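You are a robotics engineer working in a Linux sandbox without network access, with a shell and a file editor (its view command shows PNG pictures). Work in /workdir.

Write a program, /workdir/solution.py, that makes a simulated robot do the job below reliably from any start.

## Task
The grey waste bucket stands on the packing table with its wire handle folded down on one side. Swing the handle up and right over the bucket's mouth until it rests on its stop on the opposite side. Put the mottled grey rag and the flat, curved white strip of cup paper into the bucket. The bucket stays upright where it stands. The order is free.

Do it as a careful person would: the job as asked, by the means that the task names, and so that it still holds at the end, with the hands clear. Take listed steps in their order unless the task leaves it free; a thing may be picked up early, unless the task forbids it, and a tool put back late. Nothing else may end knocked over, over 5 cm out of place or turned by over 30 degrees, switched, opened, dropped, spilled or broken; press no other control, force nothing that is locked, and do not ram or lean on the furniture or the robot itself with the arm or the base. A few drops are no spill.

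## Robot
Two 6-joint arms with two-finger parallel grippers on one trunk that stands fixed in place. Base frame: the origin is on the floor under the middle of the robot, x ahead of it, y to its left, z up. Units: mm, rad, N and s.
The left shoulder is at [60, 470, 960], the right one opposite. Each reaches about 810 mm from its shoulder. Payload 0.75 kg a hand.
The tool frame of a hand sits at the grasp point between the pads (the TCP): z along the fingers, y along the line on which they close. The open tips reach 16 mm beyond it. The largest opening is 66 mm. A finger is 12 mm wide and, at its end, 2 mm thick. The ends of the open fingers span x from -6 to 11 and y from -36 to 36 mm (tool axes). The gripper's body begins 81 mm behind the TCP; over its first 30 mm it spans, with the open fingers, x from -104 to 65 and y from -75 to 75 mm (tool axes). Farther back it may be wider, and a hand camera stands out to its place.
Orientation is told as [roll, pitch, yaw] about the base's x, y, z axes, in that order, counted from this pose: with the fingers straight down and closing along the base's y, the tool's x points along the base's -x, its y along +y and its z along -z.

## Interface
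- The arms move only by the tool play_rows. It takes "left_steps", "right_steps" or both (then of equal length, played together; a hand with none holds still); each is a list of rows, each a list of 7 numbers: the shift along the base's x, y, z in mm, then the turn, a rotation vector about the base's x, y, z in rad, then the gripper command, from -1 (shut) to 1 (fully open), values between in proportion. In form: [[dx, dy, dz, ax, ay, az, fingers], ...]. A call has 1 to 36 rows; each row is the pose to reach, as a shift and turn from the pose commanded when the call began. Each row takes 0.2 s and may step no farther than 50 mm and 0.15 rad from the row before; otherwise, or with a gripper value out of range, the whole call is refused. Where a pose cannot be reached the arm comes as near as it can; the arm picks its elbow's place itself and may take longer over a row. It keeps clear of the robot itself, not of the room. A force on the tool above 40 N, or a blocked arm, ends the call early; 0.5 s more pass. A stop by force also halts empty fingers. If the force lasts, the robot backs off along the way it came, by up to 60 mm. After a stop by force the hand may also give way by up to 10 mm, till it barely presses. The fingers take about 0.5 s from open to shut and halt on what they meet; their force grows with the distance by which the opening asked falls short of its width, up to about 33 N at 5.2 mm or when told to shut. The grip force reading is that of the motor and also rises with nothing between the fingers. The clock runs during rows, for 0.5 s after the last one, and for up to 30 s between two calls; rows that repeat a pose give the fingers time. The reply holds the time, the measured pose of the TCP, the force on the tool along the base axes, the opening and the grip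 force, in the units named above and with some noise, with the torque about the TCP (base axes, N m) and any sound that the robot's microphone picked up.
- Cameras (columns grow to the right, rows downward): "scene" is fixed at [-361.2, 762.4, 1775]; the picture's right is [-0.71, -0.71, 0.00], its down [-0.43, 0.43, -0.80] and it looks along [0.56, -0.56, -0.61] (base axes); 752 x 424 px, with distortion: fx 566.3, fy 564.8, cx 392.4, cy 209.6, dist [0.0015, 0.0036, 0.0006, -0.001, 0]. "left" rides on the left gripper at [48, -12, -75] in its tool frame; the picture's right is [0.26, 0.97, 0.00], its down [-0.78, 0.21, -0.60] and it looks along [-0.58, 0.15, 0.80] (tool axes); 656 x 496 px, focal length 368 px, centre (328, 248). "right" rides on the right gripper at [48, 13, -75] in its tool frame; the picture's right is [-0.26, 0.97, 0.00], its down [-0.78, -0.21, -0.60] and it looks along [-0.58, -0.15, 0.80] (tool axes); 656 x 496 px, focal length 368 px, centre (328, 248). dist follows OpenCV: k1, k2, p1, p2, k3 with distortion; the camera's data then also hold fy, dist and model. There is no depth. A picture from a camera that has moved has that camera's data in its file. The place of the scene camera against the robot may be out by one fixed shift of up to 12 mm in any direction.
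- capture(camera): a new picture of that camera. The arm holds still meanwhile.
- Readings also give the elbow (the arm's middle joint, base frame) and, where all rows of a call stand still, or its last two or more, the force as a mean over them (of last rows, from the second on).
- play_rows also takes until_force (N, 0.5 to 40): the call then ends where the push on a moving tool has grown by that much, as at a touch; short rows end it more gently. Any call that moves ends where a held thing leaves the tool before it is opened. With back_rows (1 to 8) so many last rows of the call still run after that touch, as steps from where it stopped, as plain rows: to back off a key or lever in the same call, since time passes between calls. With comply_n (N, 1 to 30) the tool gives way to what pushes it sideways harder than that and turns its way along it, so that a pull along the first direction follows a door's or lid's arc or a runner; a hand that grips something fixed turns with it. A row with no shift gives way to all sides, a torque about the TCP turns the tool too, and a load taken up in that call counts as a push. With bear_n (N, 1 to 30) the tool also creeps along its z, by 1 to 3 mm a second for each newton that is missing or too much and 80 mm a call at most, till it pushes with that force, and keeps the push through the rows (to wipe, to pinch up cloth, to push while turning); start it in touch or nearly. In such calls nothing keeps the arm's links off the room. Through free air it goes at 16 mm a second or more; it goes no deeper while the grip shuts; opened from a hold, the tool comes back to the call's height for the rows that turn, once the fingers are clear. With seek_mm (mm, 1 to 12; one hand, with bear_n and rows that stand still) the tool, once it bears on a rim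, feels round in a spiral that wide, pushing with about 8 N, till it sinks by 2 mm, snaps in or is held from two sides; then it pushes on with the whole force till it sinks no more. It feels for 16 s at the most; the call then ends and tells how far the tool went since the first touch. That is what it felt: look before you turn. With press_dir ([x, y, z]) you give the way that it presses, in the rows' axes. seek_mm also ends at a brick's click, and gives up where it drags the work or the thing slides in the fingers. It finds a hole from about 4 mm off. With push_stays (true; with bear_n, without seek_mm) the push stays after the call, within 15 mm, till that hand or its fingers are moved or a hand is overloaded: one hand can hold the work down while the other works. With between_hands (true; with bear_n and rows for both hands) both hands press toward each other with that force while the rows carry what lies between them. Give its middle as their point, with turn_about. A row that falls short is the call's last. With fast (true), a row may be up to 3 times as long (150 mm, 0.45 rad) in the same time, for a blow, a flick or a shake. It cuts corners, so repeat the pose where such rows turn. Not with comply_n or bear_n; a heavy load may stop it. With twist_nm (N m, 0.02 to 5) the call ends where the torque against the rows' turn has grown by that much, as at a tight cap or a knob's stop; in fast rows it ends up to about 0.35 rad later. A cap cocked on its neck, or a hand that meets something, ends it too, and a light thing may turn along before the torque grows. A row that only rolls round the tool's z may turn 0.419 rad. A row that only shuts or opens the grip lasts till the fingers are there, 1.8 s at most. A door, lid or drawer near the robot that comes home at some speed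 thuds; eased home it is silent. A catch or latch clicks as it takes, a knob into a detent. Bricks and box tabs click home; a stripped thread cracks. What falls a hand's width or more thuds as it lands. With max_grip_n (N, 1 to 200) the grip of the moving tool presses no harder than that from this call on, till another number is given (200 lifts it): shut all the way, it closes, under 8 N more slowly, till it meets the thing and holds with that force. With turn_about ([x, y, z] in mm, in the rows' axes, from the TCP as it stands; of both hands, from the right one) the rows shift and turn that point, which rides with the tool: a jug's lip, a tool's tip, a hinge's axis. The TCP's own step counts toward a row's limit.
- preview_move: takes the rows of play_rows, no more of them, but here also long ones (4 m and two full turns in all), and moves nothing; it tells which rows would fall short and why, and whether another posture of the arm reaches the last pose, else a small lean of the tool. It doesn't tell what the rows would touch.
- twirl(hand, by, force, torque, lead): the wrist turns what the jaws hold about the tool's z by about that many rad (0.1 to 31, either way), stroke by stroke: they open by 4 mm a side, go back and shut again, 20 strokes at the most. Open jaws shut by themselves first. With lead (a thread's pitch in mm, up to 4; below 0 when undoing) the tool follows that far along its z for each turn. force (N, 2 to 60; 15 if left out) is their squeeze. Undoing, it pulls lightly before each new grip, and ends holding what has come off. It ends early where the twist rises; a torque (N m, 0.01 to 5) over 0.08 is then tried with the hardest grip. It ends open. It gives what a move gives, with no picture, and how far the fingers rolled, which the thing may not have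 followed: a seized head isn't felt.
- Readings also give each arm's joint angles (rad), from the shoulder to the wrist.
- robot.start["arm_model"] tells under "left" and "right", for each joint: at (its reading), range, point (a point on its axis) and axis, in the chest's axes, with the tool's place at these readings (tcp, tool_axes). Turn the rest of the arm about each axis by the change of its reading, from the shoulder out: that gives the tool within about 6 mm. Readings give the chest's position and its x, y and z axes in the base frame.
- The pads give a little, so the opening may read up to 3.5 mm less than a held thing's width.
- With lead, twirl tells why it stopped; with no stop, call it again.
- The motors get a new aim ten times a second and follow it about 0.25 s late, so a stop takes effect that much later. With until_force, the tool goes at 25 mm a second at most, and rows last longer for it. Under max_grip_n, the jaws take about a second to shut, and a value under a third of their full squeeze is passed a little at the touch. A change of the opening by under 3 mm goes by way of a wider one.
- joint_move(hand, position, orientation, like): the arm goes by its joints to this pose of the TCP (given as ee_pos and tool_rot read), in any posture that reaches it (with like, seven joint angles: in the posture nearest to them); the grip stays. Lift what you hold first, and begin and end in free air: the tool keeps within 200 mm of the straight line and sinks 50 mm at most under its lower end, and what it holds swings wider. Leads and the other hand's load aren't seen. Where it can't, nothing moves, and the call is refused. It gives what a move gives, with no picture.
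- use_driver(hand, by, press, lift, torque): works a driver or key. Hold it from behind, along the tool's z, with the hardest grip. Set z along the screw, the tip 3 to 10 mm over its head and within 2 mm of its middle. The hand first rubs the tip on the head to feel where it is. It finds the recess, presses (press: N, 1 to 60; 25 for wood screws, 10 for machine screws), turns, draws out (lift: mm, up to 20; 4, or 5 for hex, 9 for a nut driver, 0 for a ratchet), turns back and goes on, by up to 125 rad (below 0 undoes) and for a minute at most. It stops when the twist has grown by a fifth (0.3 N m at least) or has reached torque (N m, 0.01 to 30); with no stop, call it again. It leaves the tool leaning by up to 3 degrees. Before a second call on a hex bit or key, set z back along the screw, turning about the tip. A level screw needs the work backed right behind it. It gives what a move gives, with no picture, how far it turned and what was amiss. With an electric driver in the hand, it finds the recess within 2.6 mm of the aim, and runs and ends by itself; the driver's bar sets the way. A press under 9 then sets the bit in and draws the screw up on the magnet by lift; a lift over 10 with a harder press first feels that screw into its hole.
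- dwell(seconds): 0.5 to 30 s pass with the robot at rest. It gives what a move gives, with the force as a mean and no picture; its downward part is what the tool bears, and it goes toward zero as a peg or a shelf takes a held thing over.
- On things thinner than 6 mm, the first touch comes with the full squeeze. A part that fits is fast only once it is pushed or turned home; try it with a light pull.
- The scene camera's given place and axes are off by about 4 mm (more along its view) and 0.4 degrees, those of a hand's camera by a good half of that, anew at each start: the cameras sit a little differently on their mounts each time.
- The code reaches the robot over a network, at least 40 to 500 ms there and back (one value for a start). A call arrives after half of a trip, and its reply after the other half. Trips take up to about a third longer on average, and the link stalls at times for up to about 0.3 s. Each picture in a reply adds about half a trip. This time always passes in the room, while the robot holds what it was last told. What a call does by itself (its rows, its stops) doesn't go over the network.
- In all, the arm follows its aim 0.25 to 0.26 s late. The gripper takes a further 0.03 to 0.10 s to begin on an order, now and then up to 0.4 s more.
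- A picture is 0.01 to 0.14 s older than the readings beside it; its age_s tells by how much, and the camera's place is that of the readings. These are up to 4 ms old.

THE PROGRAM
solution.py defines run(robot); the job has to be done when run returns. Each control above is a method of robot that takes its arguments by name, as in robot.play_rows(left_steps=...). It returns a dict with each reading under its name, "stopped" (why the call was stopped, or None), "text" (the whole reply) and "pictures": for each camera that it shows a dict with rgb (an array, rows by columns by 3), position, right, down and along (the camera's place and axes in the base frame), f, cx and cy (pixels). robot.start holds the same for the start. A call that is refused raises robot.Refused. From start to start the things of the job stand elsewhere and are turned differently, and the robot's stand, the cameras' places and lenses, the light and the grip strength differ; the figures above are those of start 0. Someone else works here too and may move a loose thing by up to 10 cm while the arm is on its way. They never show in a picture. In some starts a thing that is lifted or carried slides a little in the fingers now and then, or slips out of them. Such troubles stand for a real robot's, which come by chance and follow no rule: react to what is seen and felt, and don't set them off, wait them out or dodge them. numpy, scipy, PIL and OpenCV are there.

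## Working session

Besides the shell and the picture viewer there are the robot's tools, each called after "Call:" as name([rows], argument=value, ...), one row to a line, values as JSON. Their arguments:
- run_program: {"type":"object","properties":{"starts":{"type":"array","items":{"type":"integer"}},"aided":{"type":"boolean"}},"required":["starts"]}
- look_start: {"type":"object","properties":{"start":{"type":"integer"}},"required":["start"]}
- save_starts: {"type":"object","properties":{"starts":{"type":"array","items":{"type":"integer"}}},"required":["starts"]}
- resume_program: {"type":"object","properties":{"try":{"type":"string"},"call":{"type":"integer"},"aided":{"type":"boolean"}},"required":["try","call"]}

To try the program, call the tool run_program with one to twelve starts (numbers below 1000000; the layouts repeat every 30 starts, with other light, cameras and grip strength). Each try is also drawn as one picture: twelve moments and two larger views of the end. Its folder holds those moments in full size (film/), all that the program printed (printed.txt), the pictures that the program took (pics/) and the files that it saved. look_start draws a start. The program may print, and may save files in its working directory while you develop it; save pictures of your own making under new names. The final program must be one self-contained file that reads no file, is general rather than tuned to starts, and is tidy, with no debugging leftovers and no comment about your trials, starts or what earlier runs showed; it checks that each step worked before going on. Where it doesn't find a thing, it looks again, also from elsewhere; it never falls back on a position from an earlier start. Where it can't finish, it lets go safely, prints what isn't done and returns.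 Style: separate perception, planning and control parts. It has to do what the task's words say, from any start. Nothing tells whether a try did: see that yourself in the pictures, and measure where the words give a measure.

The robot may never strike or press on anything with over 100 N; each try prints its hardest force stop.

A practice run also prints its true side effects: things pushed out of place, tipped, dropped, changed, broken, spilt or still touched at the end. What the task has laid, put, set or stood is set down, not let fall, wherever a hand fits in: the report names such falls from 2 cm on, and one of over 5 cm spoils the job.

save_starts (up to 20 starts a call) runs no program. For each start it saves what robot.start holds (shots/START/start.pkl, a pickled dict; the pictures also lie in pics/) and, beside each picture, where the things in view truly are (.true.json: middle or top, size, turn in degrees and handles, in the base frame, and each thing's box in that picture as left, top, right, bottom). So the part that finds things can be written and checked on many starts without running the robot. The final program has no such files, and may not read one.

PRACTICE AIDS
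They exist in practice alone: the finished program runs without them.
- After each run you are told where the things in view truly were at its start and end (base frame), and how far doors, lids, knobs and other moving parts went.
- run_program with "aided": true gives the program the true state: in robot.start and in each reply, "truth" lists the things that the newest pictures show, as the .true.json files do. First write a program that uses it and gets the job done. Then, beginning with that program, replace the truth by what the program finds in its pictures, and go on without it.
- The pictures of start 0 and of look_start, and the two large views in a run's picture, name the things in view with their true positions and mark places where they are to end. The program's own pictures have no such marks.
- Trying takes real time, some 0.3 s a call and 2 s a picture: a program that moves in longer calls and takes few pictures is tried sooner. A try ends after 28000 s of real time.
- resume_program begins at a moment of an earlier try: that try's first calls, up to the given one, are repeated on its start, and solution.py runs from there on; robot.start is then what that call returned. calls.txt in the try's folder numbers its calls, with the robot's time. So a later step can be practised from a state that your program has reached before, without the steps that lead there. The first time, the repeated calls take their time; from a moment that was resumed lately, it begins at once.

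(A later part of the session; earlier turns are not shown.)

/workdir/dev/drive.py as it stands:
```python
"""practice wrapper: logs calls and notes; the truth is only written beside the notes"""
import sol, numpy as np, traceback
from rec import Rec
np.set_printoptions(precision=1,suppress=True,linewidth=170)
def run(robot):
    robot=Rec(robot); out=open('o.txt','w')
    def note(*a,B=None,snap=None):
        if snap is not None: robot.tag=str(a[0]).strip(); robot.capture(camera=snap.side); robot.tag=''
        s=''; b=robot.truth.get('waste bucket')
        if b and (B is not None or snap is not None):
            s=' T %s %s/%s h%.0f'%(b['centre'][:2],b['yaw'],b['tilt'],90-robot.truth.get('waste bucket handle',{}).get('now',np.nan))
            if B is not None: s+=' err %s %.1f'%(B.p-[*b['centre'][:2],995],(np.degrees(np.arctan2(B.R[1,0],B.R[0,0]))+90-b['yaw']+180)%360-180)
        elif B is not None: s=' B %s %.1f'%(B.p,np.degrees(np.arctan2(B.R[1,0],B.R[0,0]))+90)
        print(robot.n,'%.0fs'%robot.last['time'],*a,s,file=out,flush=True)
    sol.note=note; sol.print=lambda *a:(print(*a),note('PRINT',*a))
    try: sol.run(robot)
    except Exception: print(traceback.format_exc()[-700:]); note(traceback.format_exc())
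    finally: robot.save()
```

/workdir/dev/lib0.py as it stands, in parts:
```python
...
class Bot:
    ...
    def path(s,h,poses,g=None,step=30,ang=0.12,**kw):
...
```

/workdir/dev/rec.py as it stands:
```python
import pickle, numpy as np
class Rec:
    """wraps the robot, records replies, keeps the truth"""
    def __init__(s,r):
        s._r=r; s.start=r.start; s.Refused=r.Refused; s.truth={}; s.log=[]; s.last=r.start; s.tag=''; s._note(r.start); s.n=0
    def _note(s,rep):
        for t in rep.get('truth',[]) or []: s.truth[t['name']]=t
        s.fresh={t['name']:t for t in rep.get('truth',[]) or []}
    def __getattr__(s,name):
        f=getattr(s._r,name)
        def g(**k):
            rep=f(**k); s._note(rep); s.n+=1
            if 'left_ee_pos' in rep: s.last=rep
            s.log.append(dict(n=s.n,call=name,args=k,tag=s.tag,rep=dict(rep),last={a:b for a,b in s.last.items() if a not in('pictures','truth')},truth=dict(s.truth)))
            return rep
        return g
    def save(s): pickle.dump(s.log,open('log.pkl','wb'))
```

Call:
run_program(starts=[100,105])

```text
start 100: the program ran to its end; ended at 187 s after 103 calls; force stops 0; side effects: none; picture: runs/013_start100/film.png
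truly, at the start (base frame, mm): waste bucket handle middle [503.0, -47.0, 988.0], turned to 93.0 degrees (shut 93.0, open -93.0); cotton rag middle [260.0, -220.0, 753.0], its own corners [[179.0, -169.0, 751.0], [207.0, -307.0, 751.0], [338.0, -268.0, 756.0], [311.0, -134.0, 752.0]], 93% lying open; waste bucket middle [508.0, 86.0, 883.0], turned -2.0 degrees; paper cup blank middle [280.0, 300.0, 750.0], its own corners [[217.0, 335.0, 750.0], [284.0, 228.0, 750.0], [339.0, 238.0, 750.0], [250.0, 380.0, 750.0]], 100% lying open; top cup middle [430.0, -370.0, 876.0], turned -90.0 degrees; top cup middle [425.0, -280.0, 876.0], turned -23.0 degrees; counted cup stack middle [430.0, -370.0, 823.0], turned -90.0 degrees; top cup middle [530.0, -365.0, 876.0], turned 111.0 degrees; counted cup stack middle [425.0, -280.0, 823.0], turned -23.0 degrees; top cup middle [525.0, -270.0, 876.0], turned 178.0 degrees; cup scale tare button middle [414.0, 415.0, 769.0], slid to -0.0 (shut 0.0, open 2.0); counted cup stack middle [530.0, -365.0, 823.0], turned 111.0 degrees; top cup middle [435.0, -190.0, 876.0], turned 44.0 degrees; sealer timer dial middle [414.0, 314.0, 771.0], turned to 105.0 degrees (shut 0.0, open 245.0); sealer arm middle [585.0, 300.0, 880.0], turned to 24.0 degrees (shut 24.0, open 0.0); counted cup stack middle [525.0, -270.0, 823.0], turned 178.0 degrees
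truly, at the end (base frame, mm): waste bucket handle middle [513.0, 215.0, 988.0], turned to -93.0 degrees (shut 93.0, open -93.0); cotton rag middle [501.0, 113.0, 761.0], its own corners [[523.0, 141.0, 755.0], [421.0, 54.0, 756.0], [560.0, 61.0, 761.0], [568.0, 163.0, 767.0]], 64% lying open; waste bucket middle [508.0, 82.0, 883.0], turned -2.0 degrees; paper cup blank middle [522.0, 69.0, 775.0], its own corners [[462.0, 100.0, 763.0], [531.0, 1.0, 766.0], [584.0, 13.0, 772.0], [487.0, 145.0, 778.0]], 95% lying open; top cup middle [430.0, -370.0, 876.0], turned -90.0 degrees; top cup middle [425.0, -280.0, 876.0], turned -23.0 degrees; counted cup stack middle [430.0, -370.0, 823.0], turned -90.0 degrees; top cup middle [530.0, -365.0, 876.0], turned 111.0 degrees; counted cup stack middle [425.0, -280.0, 823.0], turned -23.0 degrees; top cup middle [525.0, -270.0, 876.0], turned 178.0 degrees; counted cup stack middle [530.0, -365.0, 823.0], turned 111.0 degrees; cup scale tare button middle [414.0, 415.0, 769.0], slid to -0.0 (shut 0.0, open 2.0); top cup middle [435.0, -190.0, 876.0], turned 44.0 degrees; sealer arm middle [585.0, 300.0, 880.0], turned to 24.0 degrees (shut 24.0, open 0.0); sealer timer dial middle [414.0, 314.0, 771.0], turned to 105.0 degrees (shut 0.0, open 245.0); counted cup stack middle [525.0, -270.0, 823.0], turned 178.0 degrees
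truly, parts that move: waste bucket handle turns from 93 (shut) to -93 (open) degrees: 93 at the start, -93 to 93 on the way, -93 at the end; cup scale tare button slides from 0 (shut) to 2 (open) mm: -0 at the start, -0 to -0 on the way, -0 at the end; sealer timer dial turns from 0 (shut) to 245 (open) degrees: 105 at the start, 105 to 105 on the way, 105 at the end; sealer arm turns from 24 (shut) to 0 (open) degrees: 24 at the start, 24 to 24 on the way, 24 at the end; hand wheel turns from 0 (shut) to 360 (open) degrees: 0 at the start, 0 to 0 on the way, 0 at the end
Done: swing the handle over.
Done: put the rag into the bucket.
Done: put the paper strip into the bucket.
Done: take the hands away.

start 105: the program ran to its end; ended at 199 s after 103 calls; force stops 0; side effects: none; picture: runs/013_start105/film.png
truly, at the start (base frame, mm): waste bucket handle middle [494.0, -53.0, 988.0], turned to 93.0 degrees (shut 93.0, open -93.0); cotton rag middle [310.0, -170.0, 753.0], its own corners [[229.0, -119.0, 751.0], [257.0, -257.0, 751.0], [388.0, -218.0, 756.0], [361.0, -84.0, 752.0]], 93% lying open; waste bucket middle [498.0, 80.0, 883.0], turned -2.0 degrees; paper cup blank middle [330.0, 350.0, 750.0], its own corners [[267.0, 385.0, 750.0], [334.0, 278.0, 750.0], [389.0, 288.0, 750.0], [300.0, 430.0, 750.0]], 100% lying open; top cup middle [480.0, -320.0, 876.0], turned -90.0 degrees; counted cup stack middle [480.0, -320.0, 823.0], turned -90.0 degrees; top cup middle [475.0, -230.0, 876.0], turned -23.0 degrees; cup scale tare button middle [464.0, 465.0, 769.0], slid to -0.0 (shut 0.0, open 2.0); top cup middle [580.0, -315.0, 876.0], turned 111.0 degrees; sealer timer dial middle [464.0, 364.0, 771.0], turned to 105.0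 degrees (shut 0.0, open 245.0); counted cup stack middle [475.0, -230.0, 823.0], turned -23.0 degrees
truly, at the end (base frame, mm): waste bucket handle middle [502.0, 213.0, 988.0], turned to -93.0 degrees (shut 93.0, open -93.0); cotton rag middle [541.0, 91.0, 770.0], its own corners [[516.0, 56.0, 758.0], [596.0, 91.0, 756.0], [598.0, 85.0, 763.0], [481.0, 124.0, 762.0]], 37% lying open; waste bucket middle [498.0, 80.0, 883.0], turned -2.0 degrees; paper cup blank middle [502.0, 59.0, 779.0], its own corners [[565.0, 38.0, 792.0], [476.0, 117.0, 805.0], [437.0, 111.0, 766.0], [554.0, -3.0, 763.0]], 71% lying open; top cup middle [480.0, -320.0, 876.0], turned -90.0 degrees; counted cup stack middle [480.0, -320.0, 823.0], turned -90.0 degrees; top cup middle [475.0, -230.0, 876.0], turned -23.0 degrees; top cup middle [580.0, -315.0, 876.0], turned 111.0 degrees; cup scale tare button middle [464.0, 465.0, 769.0], slid to -0.0 (shut 0.0, open 2.0); counted cup stack middle [475.0, -230.0, 823.0], turned -23.0 degrees; counted cup stack middle [580.0, -315.0, 823.0], turned 111.0 degrees; sealer arm middle [635.0, 350.0, 880.0], turned to 24.0 degrees (shut 24.0, open 0.0)
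truly, parts that move: waste bucket handle turns from 93 (shut) to -93 (open) degrees: 93 at the start, -93 to 93 on the way, -93 at the end; cup scale tare button slides from 0 (shut) to 2 (open) mm: -0 at the start, -0 to -0 on the way, -0 at the end; sealer timer dial turns from 0 (shut) to 245 (open) degrees: 105 at the start, 105 to 105 on the way, 105 at the end; sealer arm turns from 24 (shut) to 0 (open) degrees: 24 at the start, 24 to 24 on the way, 24 at the end; hand wheel turns from 0 (shut) to 360 (open) degrees: 0 at the start, 0 to 0 on the way, 0 at the end
Done: swing the handle over.
Done: put the rag into the bucket.
Done: put the paper strip into the bucket.
Done: take the hands away.
```

View /workdir/runs/013_start105/film.png

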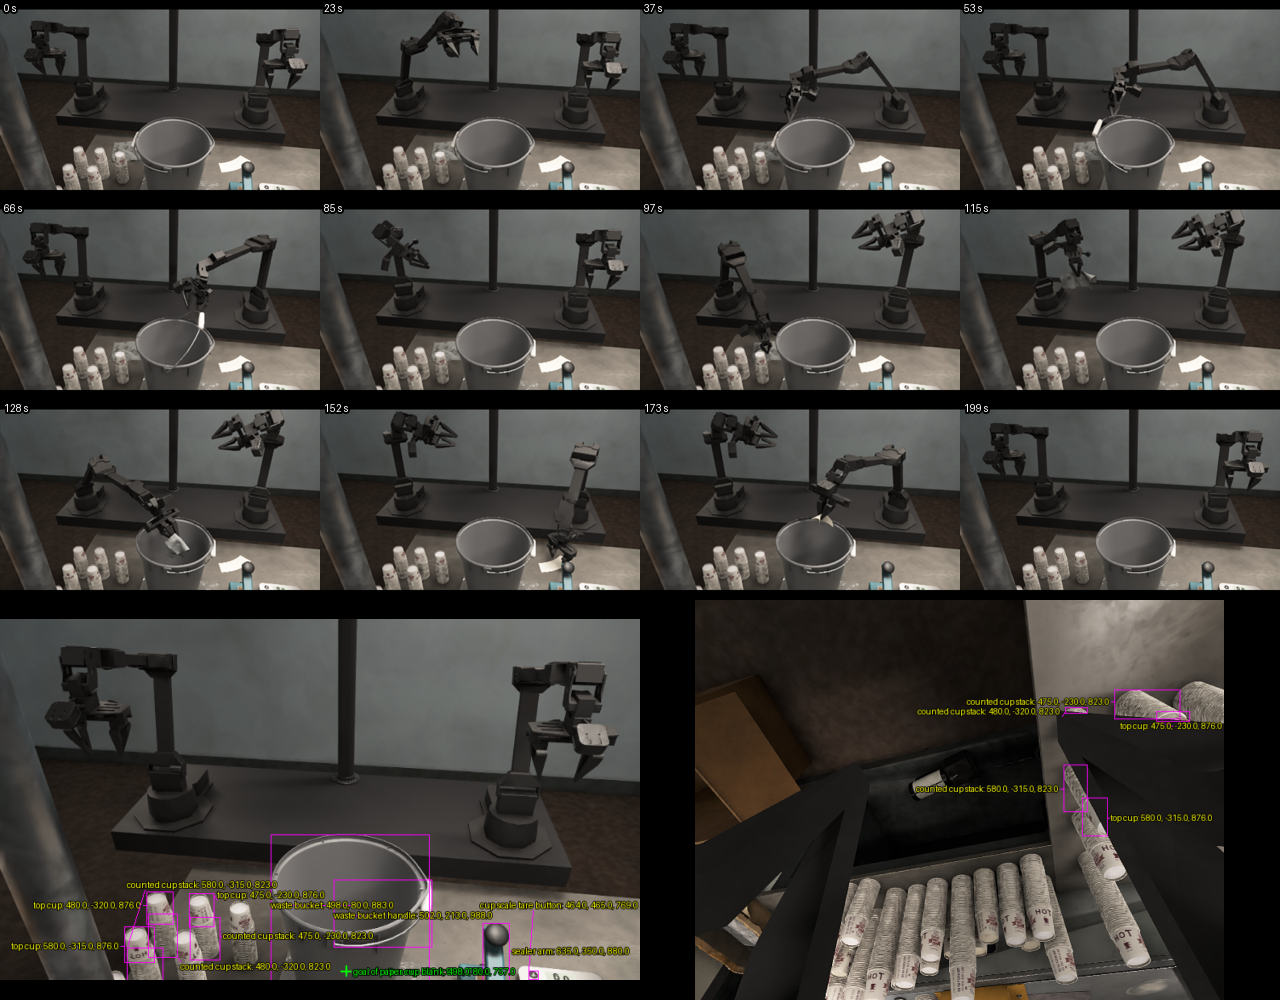

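```bash
cd /workdir; cp solution.py dev/release013.py; cat > dev/stub.py <<'E'
import sys
sys.path.insert(0,'/workdir/dev')
from drive import run
E
cp dev/stub.py solution.py
```

```text
(no output)
```

Call:
run_program(starts=[120,121,124,125,126,127,128,129], aided=true)

```text
start 120: the program ran to its end; ended at 179 s after 107 calls; force stops 0; side effects: none; picture: runs/014_start120/film.png
truly, at the start (base frame, mm): waste bucket handle middle [373.0, -7.0, 988.0], turned to 93.0 degrees (shut 93.0, open -93.0); cotton rag middle [260.0, -170.0, 753.0], its own corners [[179.0, -119.0, 751.0], [207.0, -257.0, 751.0], [338.0, -218.0, 756.0], [311.0, -84.0, 752.0]], 93% lying open; waste bucket middle [430.0, 113.0, 883.0], turned -25.0 degrees; paper cup blank middle [280.0, 350.0, 750.0], its own corners [[217.0, 385.0, 750.0], [284.0, 278.0, 750.0], [339.0, 288.0, 750.0], [250.0, 430.0, 750.0]], 100% lying open; top cup middle [430.0, -320.0, 876.0], turned -90.0 degrees; counted cup stack middle [430.0, -320.0, 823.0], turned -90.0 degrees; top cup middle [425.0, -230.0, 876.0], turned -23.0 degrees; top cup middle [530.0, -315.0, 876.0], turned 111.0 degrees; cup scale tare button middle [414.0, 465.0, 769.0], slid to -0.0 (shut 0.0, open 2.0); sealer arm middle [585.0, 350.0, 880.0], turned to 24.0 degrees (shut 24.0, open 0.0); sealer timer dial middle [414.0, 364.0, 771.0], turned to 105.0 degrees (shut 0.0, open 245.0); counted cup stack middle [425.0, -230.0, 823.0], turned -23.0 degrees; counted cup stack middle [530.0, -315.0, 823.0], turned 111.0 degrees; top cup middle [525.0, -220.0, 876.0], turned 178.0 degrees; cup scale middle [500.0, 520.0, 759.0], turned -90.0 degrees; top cup middle [435.0, -140.0, 876.0], turned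 44.0 degrees
truly, at the end (base frame, mm): waste bucket handle middle [487.0, 233.0, 988.0], turned to -93.0 degrees (shut 93.0, open -93.0); cotton rag middle [462.0, 120.0, 763.0], its own corners [[382.0, 73.0, 755.0], [459.0, 145.0, 757.0], [521.0, 85.0, 761.0], [449.0, 198.0, 762.0]], 56% lying open; waste bucket middle [430.0, 113.0, 883.0], turned -25.0 degrees; paper cup blank middle [438.0, 114.0, 778.0], its own corners [[504.0, 115.0, 798.0], [402.0, 171.0, 773.0], [363.0, 142.0, 755.0], [503.0, 61.0, 783.0]], 93% lying open; top cup middle [430.0, -320.0, 876.0], turned -90.0 degrees; counted cup stack middle [430.0, -320.0, 823.0], turned -90.0 degrees; top cup middle [425.0, -230.0, 876.0], turned -23.0 degrees; top cup middle [530.0, -315.0, 876.0], turned 111.0 degrees; cup scale tare button middle [414.0, 465.0, 769.0], slid to -0.0 (shut 0.0, open 2.0); sealer arm middle [585.0, 350.0, 880.0], turned to 24.0 degrees (shut 24.0, open 0.0); sealer timer dial middle [414.0, 364.0, 771.0], turned to 105.0 degrees (shut 0.0, open 245.0); counted cup stack middle [425.0, -230.0, 823.0], turned -23.0 degrees; counted cup stack middle [530.0, -315.0, 823.0], turned 111.0 degrees; top cup middle [525.0, -220.0, 876.0], turned 178.0 degrees; cup scale middle [500.0, 520.0, 759.0], turned -90.0 degrees; top cup middle [435.0, -140.0, 876.0], turned 44.0 degrees
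truly, parts that move: waste bucket handle turns from 93 (shut) to -93 (open) degrees: 93 at the start, -93 to 93 on the way, -93 at the end; cup scale tare button slides from 0 (shut) to 2 (open) mm: -0 at the start, -0 to -0 on the way, -0 at the end; sealer arm turns from 24 (shut) to 0 (open) degrees: 24 at the start, 24 to 24 on the way, 24 at the end; sealer timer dial turns from 0 (shut) to 245 (open) degrees: 105 at the start, 105 to 105 on the way, 105 at the end
Done: swing the handle over.
Done: put the rag into the bucket.
Done: put the paper strip into the bucket.
Done: take the hands away.

start 121: the program ran to its end; ended at 187 s after 108 calls; force stops 0; side effects: none; picture: runs/014_start121/film.png
truly, at the start (base frame, mm): waste bucket handle middle [499.0, -38.0, 988.0], turned to 93.0 degrees (shut 93.0, open -93.0); cotton rag middle [260.0, -220.0, 753.0], its own corners [[179.0, -169.0, 751.0], [207.0, -307.0, 751.0], [338.0, -268.0, 756.0], [311.0, -134.0, 752.0]], 93% lying open; waste bucket middle [484.0, 94.0, 883.0], turned 6.0 degrees; paper cup blank middle [280.0, 300.0, 750.0], its own corners [[217.0, 335.0, 750.0], [284.0, 228.0, 750.0], [339.0, 238.0, 750.0], [250.0, 380.0, 750.0]], 100% lying open; top cup middle [430.0, -370.0, 876.0], turned -90.0 degrees; top cup middle [425.0, -280.0, 876.0], turned -23.0 degrees; counted cup stack middle [430.0, -370.0, 823.0], turned -90.0 degrees; top cup middle [530.0, -365.0, 876.0], turned 111.0 degrees; counted cup stack middle [425.0, -280.0, 823.0], turned -23.0 degrees; top cup middle [525.0, -270.0, 876.0], turned 178.0 degrees; cup scale tare button middle [414.0, 415.0, 769.0], slid to -0.0 (shut 0.0, open 2.0); counted cup stack middle [530.0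, -365.0, 823.0], turned 111.0 degrees; top cup middle [435.0, -190.0, 876.0], turned 44.0 degrees; sealer timer dial middle [414.0, 314.0, 771.0], turned to 105.0 degrees (shut 0.0, open 245.0); cup scale middle [500.0, 470.0, 759.0], turned -90.0 degrees; counted cup stack middle [525.0, -270.0, 823.0], turned 178.0 degrees
truly, at the end (base frame, mm): waste bucket handle middle [485.0, 236.0, 988.0], turned to -93.0 degrees (shut 93.0, open -93.0); cotton rag middle [503.0, 90.0, 762.0], its own corners [[450.0, 148.0, 756.0], [484.0, 23.0, 756.0], [577.0, 70.0, 759.0], [513.0, 166.0, 756.0]], 59% lying open; waste bucket middle [489.0, 103.0, 883.0], turned 2.0 degrees; paper cup blank middle [491.0, 109.0, 778.0], its own corners [[558.0, 91.0, 786.0], [472.0, 173.0, 763.0], [424.0, 152.0, 755.0], [537.0, 41.0, 796.0]], 95% lying open; top cup middle [430.0, -370.0, 876.0], turned -90.0 degrees; top cup middle [425.0, -280.0, 876.0], turned -23.0 degrees; counted cup stack middle [430.0, -370.0, 823.0], turned -90.0 degrees; top cup middle [530.0, -365.0, 876.0], turned 111.0 degrees; counted cup stack middle [425.0, -280.0, 823.0], turned -23.0 degrees; top cup middle [525.0, -270.0, 876.0], turned 178.0 degrees; counted cup stack middle [530.0, -365.0, 823.0], turned 111.0 degrees; top cup middle [435.0, -190.0, 876.0], turned 44.0 degrees; sealer arm middle [585.0, 300.0, 880.0], turned to 24.0 degrees (shut 24.0, open 0.0); sealer timer dial middle [414.0, 314.0, 771.0], turned to 105.0 degrees (shut 0.0, open 245.0); cup scale middle [500.0, 470.0, 759.0], turned -90.0 degrees; counted cup stack middle [525.0, -270.0, 823.0], turned 178.0 degrees
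truly, parts that move: waste bucket handle turns from 93 (shut) to -93 (open) degrees: 93 at the start, -93 to 93 on the way, -93 at the end; cup scale tare button slides from 0 (shut) to 2 (open) mm: -0 at the start, -0 to -0 on the way, -0 at the end; sealer timer dial turns from 0 (shut) to 245 (open) degrees: 105 at the start, 105 to 105 on the way, 105 at the end; sealer arm turns from 24 (shut) to 0 (open) degrees: 24 at the start, 24 to 24 on the way, 24 at the end; hand wheel turns from 0 (shut) to 360 (open) degrees: 0 at the start, 0 to 0 on the way, 0 at the end
Done: swing the handle over.
Done: put the rag into the bucket.
Done: put the paper strip into the bucket.
Done: take the hands away.

start 124: the program ran to its end; ended at 151 s after 77 calls; force stops 0; side effects: none; picture: runs/014_start124/film.png
truly, at the start (base frame, mm): waste bucket handle middle [592.0, 10.0, 989.0], turned to 93.0 degrees (shut 93.0, open -93.0); cotton rag middle [360.0, -220.0, 753.0], its own corners [[279.0, -169.0, 751.0], [307.0, -307.0, 751.0], [438.0, -268.0, 756.0], [411.0, -134.0, 752.0]], 93% lying open; waste bucket middle [470.0, 61.0, 883.0], turned 67.0 degrees; paper cup blank middle [380.0, 300.0, 750.0], its own corners [[317.0, 335.0, 750.0], [384.0, 228.0, 750.0], [439.0, 238.0, 750.0], [350.0, 380.0, 750.0]], 100% lying open; top cup middle [530.0, -370.0, 876.0], turned -90.0 degrees; top cup middle [525.0, -280.0, 876.0], turned -23.0 degrees; counted cup stack middle [530.0, -370.0, 823.0], turned -90.0 degrees; counted cup stack middle [525.0, -280.0, 823.0], turned -23.0 degrees; top cup middle [630.0, -365.0, 876.0], turned 111.0 degrees; cup scale tare button middle [514.0, 415.0, 769.0], slid to -0.0 (shut 0.0,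 open 2.0)
truly, at the end (base frame, mm): waste bucket handle middle [347.0, 112.0, 988.0], turned to -93.0 degrees (shut 93.0, open -93.0); cotton rag middle [360.0, -220.0, 753.0], its own corners [[279.0, -169.0, 751.0], [307.0, -307.0, 751.0], [438.0, -268.0, 756.0], [411.0, -134.0, 752.0]], 93% lying open; waste bucket middle [472.0, 66.0, 883.0], turned 70.0 degrees; paper cup blank middle [462.0, 83.0, 766.0], its own corners [[506.0, 37.0, 759.0], [466.0, 149.0, 763.0], [411.0, 145.0, 754.0], [499.0, 16.0, 774.0]], 83% lying open; top cup middle [530.0, -370.0, 876.0], turned -90.0 degrees; top cup middle [525.0, -280.0, 876.0], turned -23.0 degrees; counted cup stack middle [530.0, -370.0, 823.0], turned -90.0 degrees; top cup middle [630.0, -365.0, 876.0], turned 111.0 degrees; counted cup stack middle [525.0, -280.0, 823.0], turned -23.0 degrees; cup scale tare button middle [514.0, 415.0, 769.0], slid to -0.0 (shut 0.0, open 2.0); top cup middle [535.0, -190.0, 876.0], turned 44.0 degrees
truly, parts that move: waste bucket handle turns from 93 (shut) to -93 (open) degrees: 93 at the start, -93 to 93 on the way, -93 at the end; cup scale tare button slides from 0 (shut) to 2 (open) mm: -0 at the start, -0 to -0 on the way, -0 at the end; sealer timer dial turns from 0 (shut) to 245 (open) degrees: 105 at the start, 105 to 105 on the way, 105 at the end; sealer arm turns from 24 (shut) to 0 (open) degrees: 24 at the start, 24 to 24 on the way, 24 at the end; table drawer slides from 0 (shut) to 320 (open) mm: 0 at the start, 0 to 0 on the way, 0 at the end
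Done: swing the handle over.
NOT DONE: put the rag into the bucket (there is no room to grasp it).
Done: put the paper strip into the bucket.
Done: take the hands away.

start 125: the program ran to its end; ended at 209 s after 108 calls; force stops 0; side effects: none; picture: runs/014_start125/film.png
truly, at the start (base frame, mm): waste bucket handle middle [448.0, -92.0, 988.0], turned to 93.0 degrees (shut 93.0, open -93.0); cotton rag middle [310.0, -220.0, 753.0], its own corners [[229.0, -169.0, 751.0], [257.0, -307.0, 751.0], [388.0, -268.0, 756.0], [361.0, -134.0, 752.0]], 93% lying open; waste bucket middle [447.0, 41.0, 883.0], turned 1.0 degrees; paper cup blank middle [330.0, 300.0, 750.0], its own corners [[267.0, 335.0, 750.0], [334.0, 228.0, 750.0], [389.0, 238.0, 750.0], [300.0, 380.0, 750.0]], 100% lying open; top cup middle [480.0, -370.0, 876.0], turned -90.0 degrees; top cup middle [475.0, -280.0, 876.0], turned -23.0 degrees; counted cup stack middle [480.0, -370.0, 823.0], turned -90.0 degrees; top cup middle [580.0, -365.0, 876.0], turned 111.0 degrees; counted cup stack middle [475.0, -280.0, 823.0], turned -23.0 degrees; cup scale tare button middle [464.0, 415.0, 769.0], slid to -0.0 (shut 0.0, open 2.0); top cup middle [485.0, -190.0, 876.0], turned 44.0 degrees; top cup middle [575.0, -270.0, 876.0], turned 178.0 degrees; counted cup stack middle [580.0, -365.0, 823.0], turned 111.0 degrees; sealer timer dial middle [464.0, 314.0, 771.0], turned to 105.0 degrees (shut 0.0, open 245.0)
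truly, at the end (base frame, mm): waste bucket handle middle [466.0, 183.0, 988.0], turned to -93.0 degrees (shut 93.0, open -93.0); cotton rag middle [499.0, 72.0, 774.0], its own corners [[456.0, 43.0, 756.0], [516.0, 37.0, 755.0], [543.0, 40.0, 756.0], [454.0, 80.0, 757.0]], 31% lying open; waste bucket middle [449.0, 52.0, 883.0], turned -8.0 degrees; paper cup blank middle [443.0, 63.0, 770.0], its own corners [[504.0, 32.0, 774.0], [439.0, 131.0, 766.0], [385.0, 123.0, 762.0], [474.0, -14.0, 768.0]], 96% lying open; top cup middle [480.0, -370.0, 876.0], turned -90.0 degrees; top cup middle [475.0, -280.0, 876.0], turned -23.0 degrees; counted cup stack middle [480.0, -370.0, 823.0], turned -90.0 degrees; top cup middle [580.0, -365.0, 876.0], turned 111.0 degrees; counted cup stack middle [475.0, -280.0, 823.0], turned -23.0 degrees; cup scale tare button middle [464.0, 415.0, 769.0], slid to -0.0 (shut 0.0, open 2.0); top cup middle [485.0, -190.0, 876.0], turned 44.0 degrees; top cup middle [575.0, -270.0, 876.0], turned 178.0 degrees; counted cup stack middle [580.0, -365.0, 823.0], turned 111.0 degrees; sealer timer dial middle [464.0, 314.0, 771.0], turned to 105.0 degrees (shut 0.0, open 245.0)
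truly, parts that move: waste bucket handle turns from 93 (shut) to -93 (open) degrees: 93 at the start, -93 to 93 on the way, -93 at the end; cup scale tare button slides from 0 (shut) to 2 (open) mm: -0 at the start, -0 to -0 on the way, -0 at the end; sealer timer dial turns from 0 (shut) to 245 (open) degrees: 105 at the start, 105 to 105 on the way, 105 at the end; sealer arm turns from 24 (shut) to 0 (open) degrees: 24 at the start, 24 to 24 on the way, 24 at the end
Done: swing the handle over.
Done: put the rag into the bucket.
Done: put the paper strip into the bucket.
Done: take the hands away.

start 126: the program ran to its end; ended at 284 s after 141 calls; force stops 0; side effects: none; picture: runs/014_start126/film.png
truly, at the start (base frame, mm): waste bucket handle middle [379.0, -109.0, 988.0], turned to 93.0 degrees (shut 93.0, open -93.0); cotton rag middle [260.0, -220.0, 753.0], its own corners [[179.0, -169.0, 751.0], [207.0, -307.0, 751.0], [338.0, -268.0, 756.0], [311.0, -134.0, 752.0]], 93% lying open; waste bucket middle [383.0, 24.0, 883.0], turned -1.0 degrees; paper cup blank middle [280.0, 300.0, 750.0], its own corners [[217.0, 335.0, 750.0], [284.0, 228.0, 750.0], [339.0, 238.0, 750.0], [250.0, 380.0, 750.0]], 100% lying open; top cup middle [430.0, -370.0, 876.0], turned -90.0 degrees; top cup middle [425.0, -280.0, 876.0], turned -23.0 degrees; counted cup stack middle [430.0, -370.0, 823.0], turned -90.0 degrees; top cup middle [530.0, -365.0, 876.0], turned 111.0 degrees; counted cup stack middle [425.0, -280.0, 823.0], turned -23.0 degrees; cup scale tare button middle [414.0, 415.0, 769.0], slid to -0.0 (shut 0.0, open 2.0); top cup middle [525.0, -270.0, 876.0], turned 178.0 degrees; counted cup stack middle [530.0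, -365.0, 823.0], turned 111.0 degrees; top cup middle [435.0, -190.0, 876.0], turned 44.0 degrees; sealer timer dial middle [414.0, 314.0, 771.0], turned to 105.0 degrees (shut 0.0, open 245.0); sealer arm middle [585.0, 300.0, 880.0], turned to 24.0 degrees (shut 24.0, open 0.0); cup scale middle [500.0, 470.0, 759.0], turned -90.0 degrees
truly, at the end (base frame, mm): waste bucket handle middle [400.0, 165.0, 988.0], turned to -93.0 degrees (shut 93.0, open -93.0); cotton rag middle [393.0, 40.0, 763.0], its own corners [[370.0, 38.0, 763.0], [457.0, 107.0, 757.0], [387.0, 91.0, 755.0], [342.0, -30.0, 756.0]], 49% lying open; waste bucket middle [393.0, 33.0, 883.0], turned -3.0 degrees; paper cup blank middle [392.0, 12.0, 780.0], its own corners [[364.0, 72.0, 791.0], [354.0, -44.0, 769.0], [403.0, -67.0, 755.0], [406.0, 93.0, 791.0]], 91% lying open; top cup middle [430.0, -370.0, 876.0], turned -90.0 degrees; top cup middle [425.0, -280.0, 876.0], turned -23.0 degrees; counted cup stack middle [430.0, -370.0, 823.0], turned -90.0 degrees; top cup middle [530.0, -365.0, 876.0], turned 111.0 degrees; counted cup stack middle [425.0, -280.0, 823.0], turned -23.0 degrees; cup scale tare button middle [414.0, 415.0, 769.0], slid to -0.0 (shut 0.0, open 2.0); top cup middle [525.0, -270.0, 876.0], turned 178.0 degrees; counted cup stack middle [530.0, -365.0, 823.0], turned 111.0 degrees; top cup middle [435.0, -190.0, 876.0], turned 44.0 degrees; sealer arm middle [585.0, 300.0, 880.0], turned to 24.0 degrees (shut 24.0, open 0.0); sealer timer dial middle [414.0, 314.0, 771.0], turned to 105.0 degrees (shut 0.0, open 245.0); cup scale middle [500.0, 470.0, 759.0], turned -90.0 degrees
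truly, parts that move: waste bucket handle turns from 93 (shut) to -93 (open) degrees: 93 at the start, -93 to 93 on the way, -93 at the end; cup scale tare button slides from 0 (shut) to 2 (open) mm: -0 at the start, -0 to -0 on the way, -0 at the end; sealer timer dial turns from 0 (shut) to 245 (open) degrees: 105 at the start, 105 to 105 on the way, 105 at the end; sealer arm turns from 24 (shut) to 0 (open) degrees: 24 at the start, 24 to 24 on the way, 24 at the end
Done: swing the handle over.
Done: put the rag into the bucket.
Paper strip: the left arm was stopped: stopped in row 3 (left hand): the held thing left the tool; the commanded pose is now the measured one.
Done: put the paper strip into the bucket.
Done: take the hands away.

start 127: the program ran to its end; ended at 187 s after 108 calls; force stops 1, the hardest at 40 N; side effects: none; picture: runs/014_start127/film.png
truly, at the start (base frame, mm): waste bucket handle middle [565.0, 36.0, 989.0], turned to 93.0 degrees (shut 93.0, open -93.0); cotton rag middle [260.0, -220.0, 753.0], its own corners [[179.0, -169.0, 751.0], [207.0, -307.0, 751.0], [338.0, -268.0, 756.0], [311.0, -134.0, 752.0]], 93% lying open; waste bucket middle [434.0, 54.0, 883.0], turned 82.0 degrees; paper cup blank middle [280.0, 300.0, 750.0], its own corners [[217.0, 335.0, 750.0], [284.0, 228.0, 750.0], [339.0, 238.0, 750.0], [250.0, 380.0, 750.0]], 100% lying open; top cup middle [430.0, -370.0, 876.0], turned -90.0 degrees; top cup middle [425.0, -280.0, 876.0], turned -23.0 degrees; counted cup stack middle [430.0, -370.0, 823.0], turned -90.0 degrees; top cup middle [530.0, -365.0, 876.0], turned 111.0 degrees; counted cup stack middle [425.0, -280.0, 823.0], turned -23.0 degrees; top cup middle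 [525.0, -270.0, 876.0], turned 178.0 degrees; cup scale tare button middle [414.0, 415.0, 769.0], slid to -0.0 (shut 0.0, open 2.0); counted cup stack middle [530.0, -365.0, 823.0], turned 111.0 degrees; top cup middle [435.0, -190.0, 876.0], turned 44.0 degrees; sealer timer dial middle [414.0, 314.0, 771.0], turned to 105.0 degrees (shut 0.0, open 245.0); sealer arm middle [585.0, 300.0, 880.0], turned to 24.0 degrees (shut 24.0, open 0.0); cup scale middle [500.0, 470.0, 759.0], turned -90.0 degrees
truly, at the end (base frame, mm): waste bucket handle middle [302.0, 72.0, 988.0], turned to -93.0 degrees (shut 93.0, open -93.0); cotton rag middle [462.0, 99.0, 767.0], its own corners [[399.0, 36.0, 755.0], [496.0, 131.0, 755.0], [521.0, 106.0, 777.0], [443.0, 145.0, 757.0]], 36% lying open; waste bucket middle [434.0, 54.0, 883.0], turned 82.0 degrees; paper cup blank middle [440.0, 51.0, 775.0], its own corners [[501.0, 19.0, 767.0], [436.0, 118.0, 786.0], [384.0, 112.0, 781.0], [469.0, -25.0, 755.0]], 92% lying open; top cup middle [430.0, -370.0, 876.0], turned -90.0 degrees; top cup middle [425.0, -280.0, 876.0], turned -23.0 degrees; counted cup stack middle [430.0, -370.0, 823.0], turned -90.0 degrees; top cup middle [530.0, -365.0, 876.0], turned 111.0 degrees; counted cup stack middle [425.0, -280.0, 823.0], turned -23.0 degrees; top cup middle [525.0, -270.0, 876.0], turned 178.0 degrees; counted cup stack middle [530.0, -365.0, 823.0], turned 111.0 degrees; top cup middle [435.0, -190.0, 876.0], turned 44.0 degrees; sealer arm middle [585.0, 300.0, 880.0], turned to 24.0 degrees (shut 24.0, open 0.0); sealer timer dial middle [414.0, 314.0, 771.0], turned to 105.0 degrees (shut 0.0, open 245.0); cup scale middle [500.0, 470.0, 759.0], turned -90.0 degrees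; counted cup stack middle [525.0, -270.0, 823.0], turned 178.0 degrees
truly, parts that move: waste bucket handle turns from 93 (shut) to -93 (open) degrees: 93 at the start, -93 to 93 on the way, -93 at the end; cup scale tare button slides from 0 (shut) to 2 (open) mm: -0 at the start, -0 to -0 on the way, -0 at the end; sealer timer dial turns from 0 (shut) to 245 (open) degrees: 105 at the start, 105 to 105 on the way, 105 at the end; sealer arm turns from 24 (shut) to 0 (open) degrees: 24 at the start, 24 to 24 on the way, 24 at the end; hand wheel turns from 0 (shut) to 360 (open) degrees: 0 at the start, 0 to 0 on the way, 0 at the end
Done: swing the handle over.
Done: put the rag into the bucket.
Done: put the paper strip into the bucket.
Done: take the hands away.

start 128: the program ran to its end; ended at 206 s after 109 calls; force stops 0; side effects: none; picture: runs/014_start128/film.png
truly, at the start (base frame, mm): waste bucket handle middle [443.0, -152.0, 988.0], turned to 93.0 degrees (shut 93.0, open -93.0); cotton rag middle [310.0, -270.0, 753.0], its own corners [[229.0, -219.0, 751.0], [257.0, -357.0, 751.0], [388.0, -318.0, 756.0], [361.0, -184.0, 752.0]], 93% lying open; waste bucket middle [453.0, -20.0, 883.0], turned -4.0 degrees; paper cup blank middle [330.0, 250.0, 750.0], its own corners [[267.0, 285.0, 750.0], [334.0, 178.0, 750.0], [389.0, 188.0, 750.0], [300.0, 330.0, 750.0]], 100% lying open; top cup middle [480.0, -420.0, 876.0], turned -90.0 degrees; top cup middle [475.0, -330.0, 876.0], turned -23.0 degrees; counted cup stack middle [480.0, -420.0, 823.0], turned -90.0 degrees; counted cup stack middle [475.0, -330.0, 823.0], turned -23.0 degrees; top cup middle [580.0, -415.0, 876.0], turned 111.0 degrees;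 top cup middle [485.0, -240.0, 876.0], turned 44.0 degrees; top cup middle [575.0, -320.0, 876.0], turned 178.0 degrees; cup scale tare button middle [464.0, 365.0, 769.0], slid to -0.0 (shut 0.0, open 2.0); counted cup stack middle [580.0, -415.0, 823.0], turned 111.0 degrees; counted cup stack middle [485.0, -240.0, 823.0], turned 44.0 degrees
truly, at the end (base frame, mm): waste bucket handle middle [464.0, 115.0, 988.0], turned to -93.0 degrees (shut 93.0, open -93.0); waste bucket middle [465.0, -18.0, 883.0], turned 0.0 degrees; paper cup blank middle [481.0, -33.0, 788.0], its own corners [[531.0, -74.0, 808.0], [482.0, 34.0, 803.0], [445.0, 37.0, 761.0], [504.0, -113.0, 788.0]], 70% lying open; top cup middle [480.0, -420.0, 876.0], turned -90.0 degrees; top cup middle [475.0, -330.0, 876.0], turned -23.0 degrees; counted cup stack middle [480.0, -420.0, 823.0], turned -90.0 degrees; counted cup stack middle [475.0, -330.0, 823.0], turned -23.0 degrees; top cup middle [580.0, -415.0, 876.0], turned 111.0 degrees; top cup middle [485.0, -240.0, 876.0], turned 44.0 degrees; top cup middle [575.0, -320.0, 876.0], turned 178.0 degrees; counted cup stack middle [580.0, -415.0, 823.0], turned 111.0 degrees; cup scale tare button middle [464.0, 365.0, 769.0], slid to -0.0 (shut 0.0, open 2.0); counted cup stack middle [485.0, -240.0, 823.0], turned 44.0 degrees; counted cup stack middle [575.0, -320.0, 823.0], turned 178.0 degrees
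truly, parts that move: waste bucket handle turns from 93 (shut) to -93 (open) degrees: 93 at the start, -93 to 93 on the way, -93 at the end; cup scale tare button slides from 0 (shut) to 2 (open) mm: -0 at the start, -0 to -0 on the way, -0 at the end; sealer arm turns from 24 (shut) to 0 (open) degrees: 24 at the start, 24 to 24 on the way, 24 at the end; sealer timer dial turns from 0 (shut) to 245 (open) degrees: 105 at the start, 105 to 105 on the way, 105 at the end
Done: swing the handle over.
Done: put the rag into the bucket.
Done: put the paper strip into the bucket.
Done: take the hands away.

start 129: the program ran to its end; ended at 201 s after 108 calls; force stops 0; side effects: none; picture: runs/014_start129/film.png
truly, at the start (base frame, mm): waste bucket handle middle [579.0, 44.0, 988.0], turned to 93.0 degrees (shut 93.0, open -93.0); cotton rag middle [260.0, -220.0, 753.0], its own corners [[179.0, -169.0, 751.0], [207.0, -307.0, 751.0], [338.0, -268.0, 756.0], [311.0, -134.0, 752.0]], 93% lying open; waste bucket middle [448.0, 64.0, 883.0], turned 81.0 degrees; paper cup blank middle [280.0, 300.0, 750.0], its own corners [[217.0, 335.0, 750.0], [284.0, 228.0, 750.0], [339.0, 238.0, 750.0], [250.0, 380.0, 750.0]], 100% lying open; top cup middle [430.0, -370.0, 876.0], turned -90.0 degrees; top cup middle [425.0, -280.0, 876.0], turned -23.0 degrees; counted cup stack middle [430.0, -370.0, 823.0], turned -90.0 degrees; top cup middle [530.0, -365.0, 876.0], turned 111.0 degrees; counted cup stack middle [425.0, -280.0, 823.0], turned -23.0 degrees; top cup middle [525.0, -270.0, 876.0], turned 178.0 degrees; cup scale tare button middle [414.0, 415.0, 769.0], slid to -0.0 (shut 0.0, open 2.0); counted cup stack middle [530.0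, -365.0, 823.0], turned 111.0 degrees; top cup middle [435.0, -190.0, 876.0], turned 44.0 degrees; sealer timer dial middle [414.0, 314.0, 771.0], turned to 105.0 degrees (shut 0.0, open 245.0); sealer arm middle [585.0, 300.0, 880.0], turned to 24.0 degrees (shut 24.0, open 0.0); cup scale middle [500.0, 470.0, 759.0], turned -90.0 degrees
truly, at the end (base frame, mm): waste bucket handle middle [316.0, 84.0, 988.0], turned to -93.0 degrees (shut 93.0, open -93.0); cotton rag middle [460.0, 111.0, 774.0], its own corners [[442.0, 87.0, 755.0], [515.0, 61.0, 755.0], [473.0, 159.0, 755.0], [422.0, 160.0, 757.0]], 41% lying open; waste bucket middle [447.0, 64.0, 883.0], turned 81.0 degrees; paper cup blank middle [454.0, 54.0, 785.0], its own corners [[522.0, 40.0, 785.0], [431.0, 112.0, 811.0], [385.0, 99.0, 792.0], [506.0, -4.0, 755.0]], 81% lying open; top cup middle [430.0, -370.0, 876.0], turned -90.0 degrees; top cup middle [425.0, -280.0, 876.0], turned -23.0 degrees; counted cup stack middle [430.0, -370.0, 823.0], turned -90.0 degrees; top cup middle [530.0, -365.0, 876.0], turned 111.0 degrees; counted cup stack middle [425.0, -280.0, 823.0], turned -23.0 degrees; top cup middle [525.0, -270.0, 876.0], turned 178.0 degrees; counted cup stack middle [530.0, -365.0, 823.0], turned 111.0 degrees; cup scale tare button middle [414.0, 415.0, 769.0], slid to -0.0 (shut 0.0, open 2.0); top cup middle [435.0, -190.0, 876.0], turned 44.0 degrees; sealer arm middle [585.0, 300.0, 880.0], turned to 24.0 degrees (shut 24.0, open 0.0); sealer timer dial middle [414.0, 314.0, 771.0], turned to 105.0 degrees (shut 0.0, open 245.0); counted cup stack middle [525.0, -270.0, 823.0], turned 178.0 degrees
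truly, parts that move: waste bucket handle turns from 93 (shut) to -93 (open) degrees: 93 at the start, -93 to 93 on the way, -93 at the end; cup scale tare button slides from 0 (shut) to 2 (open) mm: -0 at the start, -0 to -0 on the way, -0 at the end; sealer timer dial turns from 0 (shut) to 245 (open) degrees: 105 at the start, 105 to 105 on the way, 105 at the end; sealer arm turns from 24 (shut) to 0 (open) degrees: 24 at the start, 24 to 24 on the way, 24 at the end; hand wheel turns from 0 (shut) to 360 (open) degrees: 0 at the start, 0 to 0 on the way, 0 at the end
Done: swing the handle over.
Done: put the rag into the bucket.
Done: put the paper strip into the bucket.
Done: take the hands away.
```

```bash
cd /workdir/runs; for s in 121 125 128; do echo == $s; grep -E "swing|sight|PRINT|STOP|wider" 014_start$s/o.txt | cut -c1-150; done; echo == 126; grep -vE "search|inner|cal |lower" 014_start126/o.txt | cut -c1-170 | tail -48; grep STOP 014_start127/o.txt | cut -c1-170
```

```text
== 121
9 20s swing left -1 [40. 52. 40. 36.] 
12 29s sight 0.86 jump [-2.6  3.6 -0.1] h 0.90/0.09  T [484.0, 94.0] 6.0/0 h-3 err [1.3 4.9 1.5] 2.1
14 32s sight 0.81 jump [ 0.3 -0.2  0.5] h 0.95/0.07  T [484.0, 94.0] 6.0/0 h-3 err [1.7 4.5 1.6] 2.2
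17 36s sight 0.75 jump [ 0.2  0.3 -0.2] h 0.92/0.00  T [484.0, 94.0] 6.0/0 h-3 err [2.1 4.6 1.1] 2.5
19 37s sight 0.76 jump [-0.2 -0.2  0.2] h 0.92/0.00  T [484.0, 94.0] 6.0/0 h-3 err [2.1 4.2 1.1] 2.7
28 46s sight 0.81 jump [ 0.3  0.8 -0.2] h 0.04/0.00  T [484.0, 94.0] 6.0/0 h20 err [2.4 5.  0.9] 2.5
33 58s sight 0.87 jump [ 6.9 12.6 -3.2] h 0.00/0.00  T [490.0, 106.0] 1.0/0 h123 err [ 3.3  5.6 -2.3] 8.5
40 68s sight 0.83 jump [-0.2 -3.1  0.5] h 0.01/0.52  T [489.0, 103.0] 2.0/0 h183 err [ 4.2  4.8 -1.1] 6.6
40 68s PRINT Done: swing the handle over. 
72 127s PRINT Done: put the rag into the bucket. 
85 144s    STOP stopped in row 2 (left hand): the held thing left the tool; the commanded pose is now the  [-2.0, 0.2, 8.6] 
86 144s    STOP stopped in row 2 (left hand): the held thing left the tool; the commanded pose is now the  [2.9, -0.6, 0.3] 
106 182s PRINT Done: put the paper strip into the bucket. 
108 187s PRINT Done: take the hands away. 
== 125
9 23s swing left -1 [40. 52. 40. 36.] 
12 33s sight 0.82 jump [ 5.9 -7.  -0.9] h 0.80/0.05  T [447.0, 41.0] 1.0/0 h-3 err [-6.1  2.1 -2. ] 0.6
14 37s sight 0.76 jump [-0.3  0.6  0.3] h 0.90/0.03  T [447.0, 41.0] 1.0/0 h-3 err [-6.6  2.9 -1.1] 1.0
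17 40s sight 0.72 jump [-0.3  0.5 -0.1] h 0.83/0.00  T [447.0, 41.0] 1.0/0 h-3 err [-7.1  3.5 -0.8] 1.1
19 42s sight 0.75 jump [-0.1 -0.7  0.1] h 0.81/0.00  T [447.0, 41.0] 1.0/0 h-3 err [-7.3  2.9 -0.6] 1.2
28 53s sight 0.77 jump [-0.1 -0.1 -0. ] h 0.00/0.00  T [447.0, 41.0] 1.0/0 h21 err [-7.4  2.8 -0.6] 0.9
33 67s sight 0.84 jump [ 1.8  9.9 -5.3] h 0.00/0.00  T [449.0, 53.0] -8.0/0 h119 err [-7.6  0.7 -5.8] 10.5
40 77s sight 0.79 jump [ 0.6  2.4 -0. ] h 0.00/0.44  T [449.0, 52.0] -8.0/0 h183 err [-6.4  1.  -3.5] 10.0
40 77s PRINT Done: swing the handle over. 
73 140s PRINT Done: put the rag into the bucket. 
86 159s    STOP stopped in row 2 (left hand): the held thing left the tool; the commanded pose is now the  [-0.4, 0.4, 0.5] 
106 203s PRINT Done: put the paper strip into the bucket. 
108 208s PRINT Done: take the hands away. 
== 128
9 23s swing right -1 [52. 40. 20. 56.] 
11 28s sight 0.90 jump [ 4.4 -0.4 -1.6] h 0.68/0.02  T [453.0, -20.0] -4.0/0 h-3 err [ 1.   0.1 -2.2] 1.8
13 31s sight 0.86 jump [ 0.8 -0.7  0.3] h 0.83/0.00  T [453.0, -20.0] -4.0/0 h-3 err [ 2.  -0.6 -1.2] 1.8
16 35s sight 0.80 jump [2.3 1.5 0.9] h 0.80/0.00  T [453.0, -20.0] -4.0/0 h-3 err [ 4.3  0.9 -0.2] 1.7
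18 37s sight 0.83 jump [1.9 2.7 0.3] h 0.78/0.00  T [453.0, -20.0] -4.0/0 h-3 err [6.3 3.5 0.1] 1.7
27 48s sight 0.87 jump [6.7 2.8 0.7] h 0.08/0.00  T [463.0, -12.0] -5.0/0 h16 err [ 3.  -1.7  0.7] 2.4
32 61s sight 0.75 jump [ 2.7 -5.8 -4.5] h 0.00/0.09  T [465.0, -18.0] 0.0/0 h138 err [ 3.8 -1.5 -3.8] -1.0
39 70s sight 0.76 jump [-1.7 -1.2  1.3] h 0.00/0.90  T [465.0, -18.0] 0.0/0 h183 err [ 2.2 -3.2 -2.8] -0.8
39 70s PRINT Done: swing the handle over. 
74 136s PRINT Done: put the rag into the bucket. 
107 200s PRINT Done: put the paper strip into the bucket. 
109 206s PRINT Done: take the hands away. 
== 126
4 9s    spout 0.71 
7 17s over right [379.2  23.2 994.1]  T [383.0, 24.0] -1.0/0 h-3 err [-3.8 -0.8  0. ] -2.9
7 17s    spout 0.69 
9 24s over right [381.   23.4 991.6]  T [383.0, 24.0] -1.0/0 h-3 err [-2.  -0.6  0. ] -2.9
9 24s    spout 0.36 
9 24s swing left -1 [40. 52. 48. 36.] 
12 35s sight 0.84 jump [  2.6 -10.4  -3.4] h 0.72/0.09  T [383.0, 24.0] -1.0/0 h-3 err [ 0.3 -3.2 -3.6] -0.5
14 38s sight 0.75 jump [-0.2  0.2  0.8] h 0.82/0.00  T [383.0, 24.0] -1.0/0 h-3 err [-0.4 -2.5 -1.7] 0.2
17 43s    wider 0.66 0.65 
17 43s sight 0.66 jump [ 0.3  0.1 -0.7] h 0.78/0.00  T [383.0, 24.0] -1.0/0 h-3 err [-0.5 -2.1 -1.7] 0.4
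19 45s    wider 0.68 0.68 
19 45s sight 0.68 jump [-0.3  0.2  0.2] h 0.77/0.00  T [383.0, 24.0] -1.0/0 h-3 err [-0.9 -1.7 -1.2] 0.6
28 57s sight 0.75 jump [-0.   0.8  0.6] h 0.06/0.00  T [383.0, 24.0] -1.0/0 h18 err [-0.9 -1.  -0.6] 0.9
33 71s sight 0.87 jump [ 9.5  7.7 -3.9] h 0.00/0.00  T [393.0, 32.0] -3.0/0 h127 err [-1.5 -1.3 -4.5] 3.8
40 82s sight 0.84 jump [0.3 2.  0.2] h 0.00/0.55  T [393.0, 33.0] -3.0/0 h183 err [-1.1 -1.3 -3.4] 3.1
40 82s PRINT Done: swing the handle over. 
46 97s pick rag [ 259.3 -217.8  750. ] [ 282.  -226.5  766. ] [ 0.  0. -1.] [1. 0. 0.] 
57 118s    pinch [ 259.3 -217.8  750. ] [ 1.1 -0.3 -1.5] 5.6 
58 120s    width 5.6 2.8 
62 132s    carrying 2.0 [ 352.1  -27.5 1164.8]  T [393.0, 33.0] -3.0/0 h183
63 132s over left [390.2  31.  989.1]  T [393.0, 33.0] -3.0/0 h183 err [-2.8 -2.   0. ] 3.1
69 144s    deep [397.9  42.7 920. ] [398.5  41.4 920.1] 2.0  T [393.0, 33.0] -3.0/0 h183
74 156s over left [392.3  33.5 990. ]  T [393.0, 33.0] -3.0/0 h183 err [-0.7  0.5  0. ] 3.1
74 156s    mottles 5596.0 25172.0 
74 156s PRINT Done: put the rag into the bucket. 
77 162s pick paper strip [284.9 304.1 750.6] [289.6 296.1 766.6] [ 0.  0. -1.] [-0.9 -0.5  0. ] 
88 182s    pinch [284.3 302.  748.8] [ 5.5 -3.4 -1.4] 1.3 
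89 184s    width 1.3 2.9 
90 186s    STOP stopped in row 3 (left hand): the held thing left the tool; the commanded pose is now the  [3.4, -0.5, 6.0] 
91 188s    width 0.5 0.1 
91 188s PRINT Paper strip: the left arm was stopped: stopped in row 3 (left hand): the held thing left the tool; the commanded pose is now the measured one. 
92 188s    at [294.8 291.6 786.7]  T [393.0, 33.0] -3.0/0 h183
93 190s    width 0.5 0.1 
102 205s over left [391.7  34.2 989.4]  T [393.0, 33.0] -3.0/0 h183 err [-1.3  1.2  0. ] 3.1
102 205s    white 12.0 
105 212s over right [392.3  32.1 992.7]  T [393.0, 33.0] -3.0/0 h183 err [-0.7 -0.9  0. ] 3.1
105 212s    white 524.0 
109 222s pick paper strip [304.4 312.7 750.4] [292.5 330.  766.4] [ 0.  0. -1.] [0.8 0.6 0. ] 
119 237s    STOP stopped in row 2 (left hand): the held thing left the tool; the commanded pose is now the  [-1.3, 0.6, 0.0] 
121 241s    pinch [302.5 314.7 748.5] [-6.8  0.2 -1. ] 1.5 
122 243s    width 1.5 25.7 
126 252s    carrying 1.3 [ 376.    62.3 1100.3]  T [393.0, 33.0] -3.0/0 h183
127 252s over right [393.5  36.  991.5]  T [393.0, 33.0] -3.0/0 h183 err [0.5 3.  0. ] 3.1
134 264s    deep [397.8  30.4 884. ] [397.8  30.8 884.3] 1.3  T [393.0, 33.0] -3.0/0 h183
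139 278s over left [392.3  34.6 989.9]  T [393.0, 33.0] -3.0/0 h183 err [-0.7  1.6  0. ] 3.1
139 278s    white 6016.0 
139 278s PRINT Done: put the paper strip into the bucket. 
141 284s PRINT Done: take the hands away. 
86 140s    STOP stopped in row 1 (left hand): the force on the tool passed its limit at 40 N (the readings [-2.8, 1.0, -1.9] 
```

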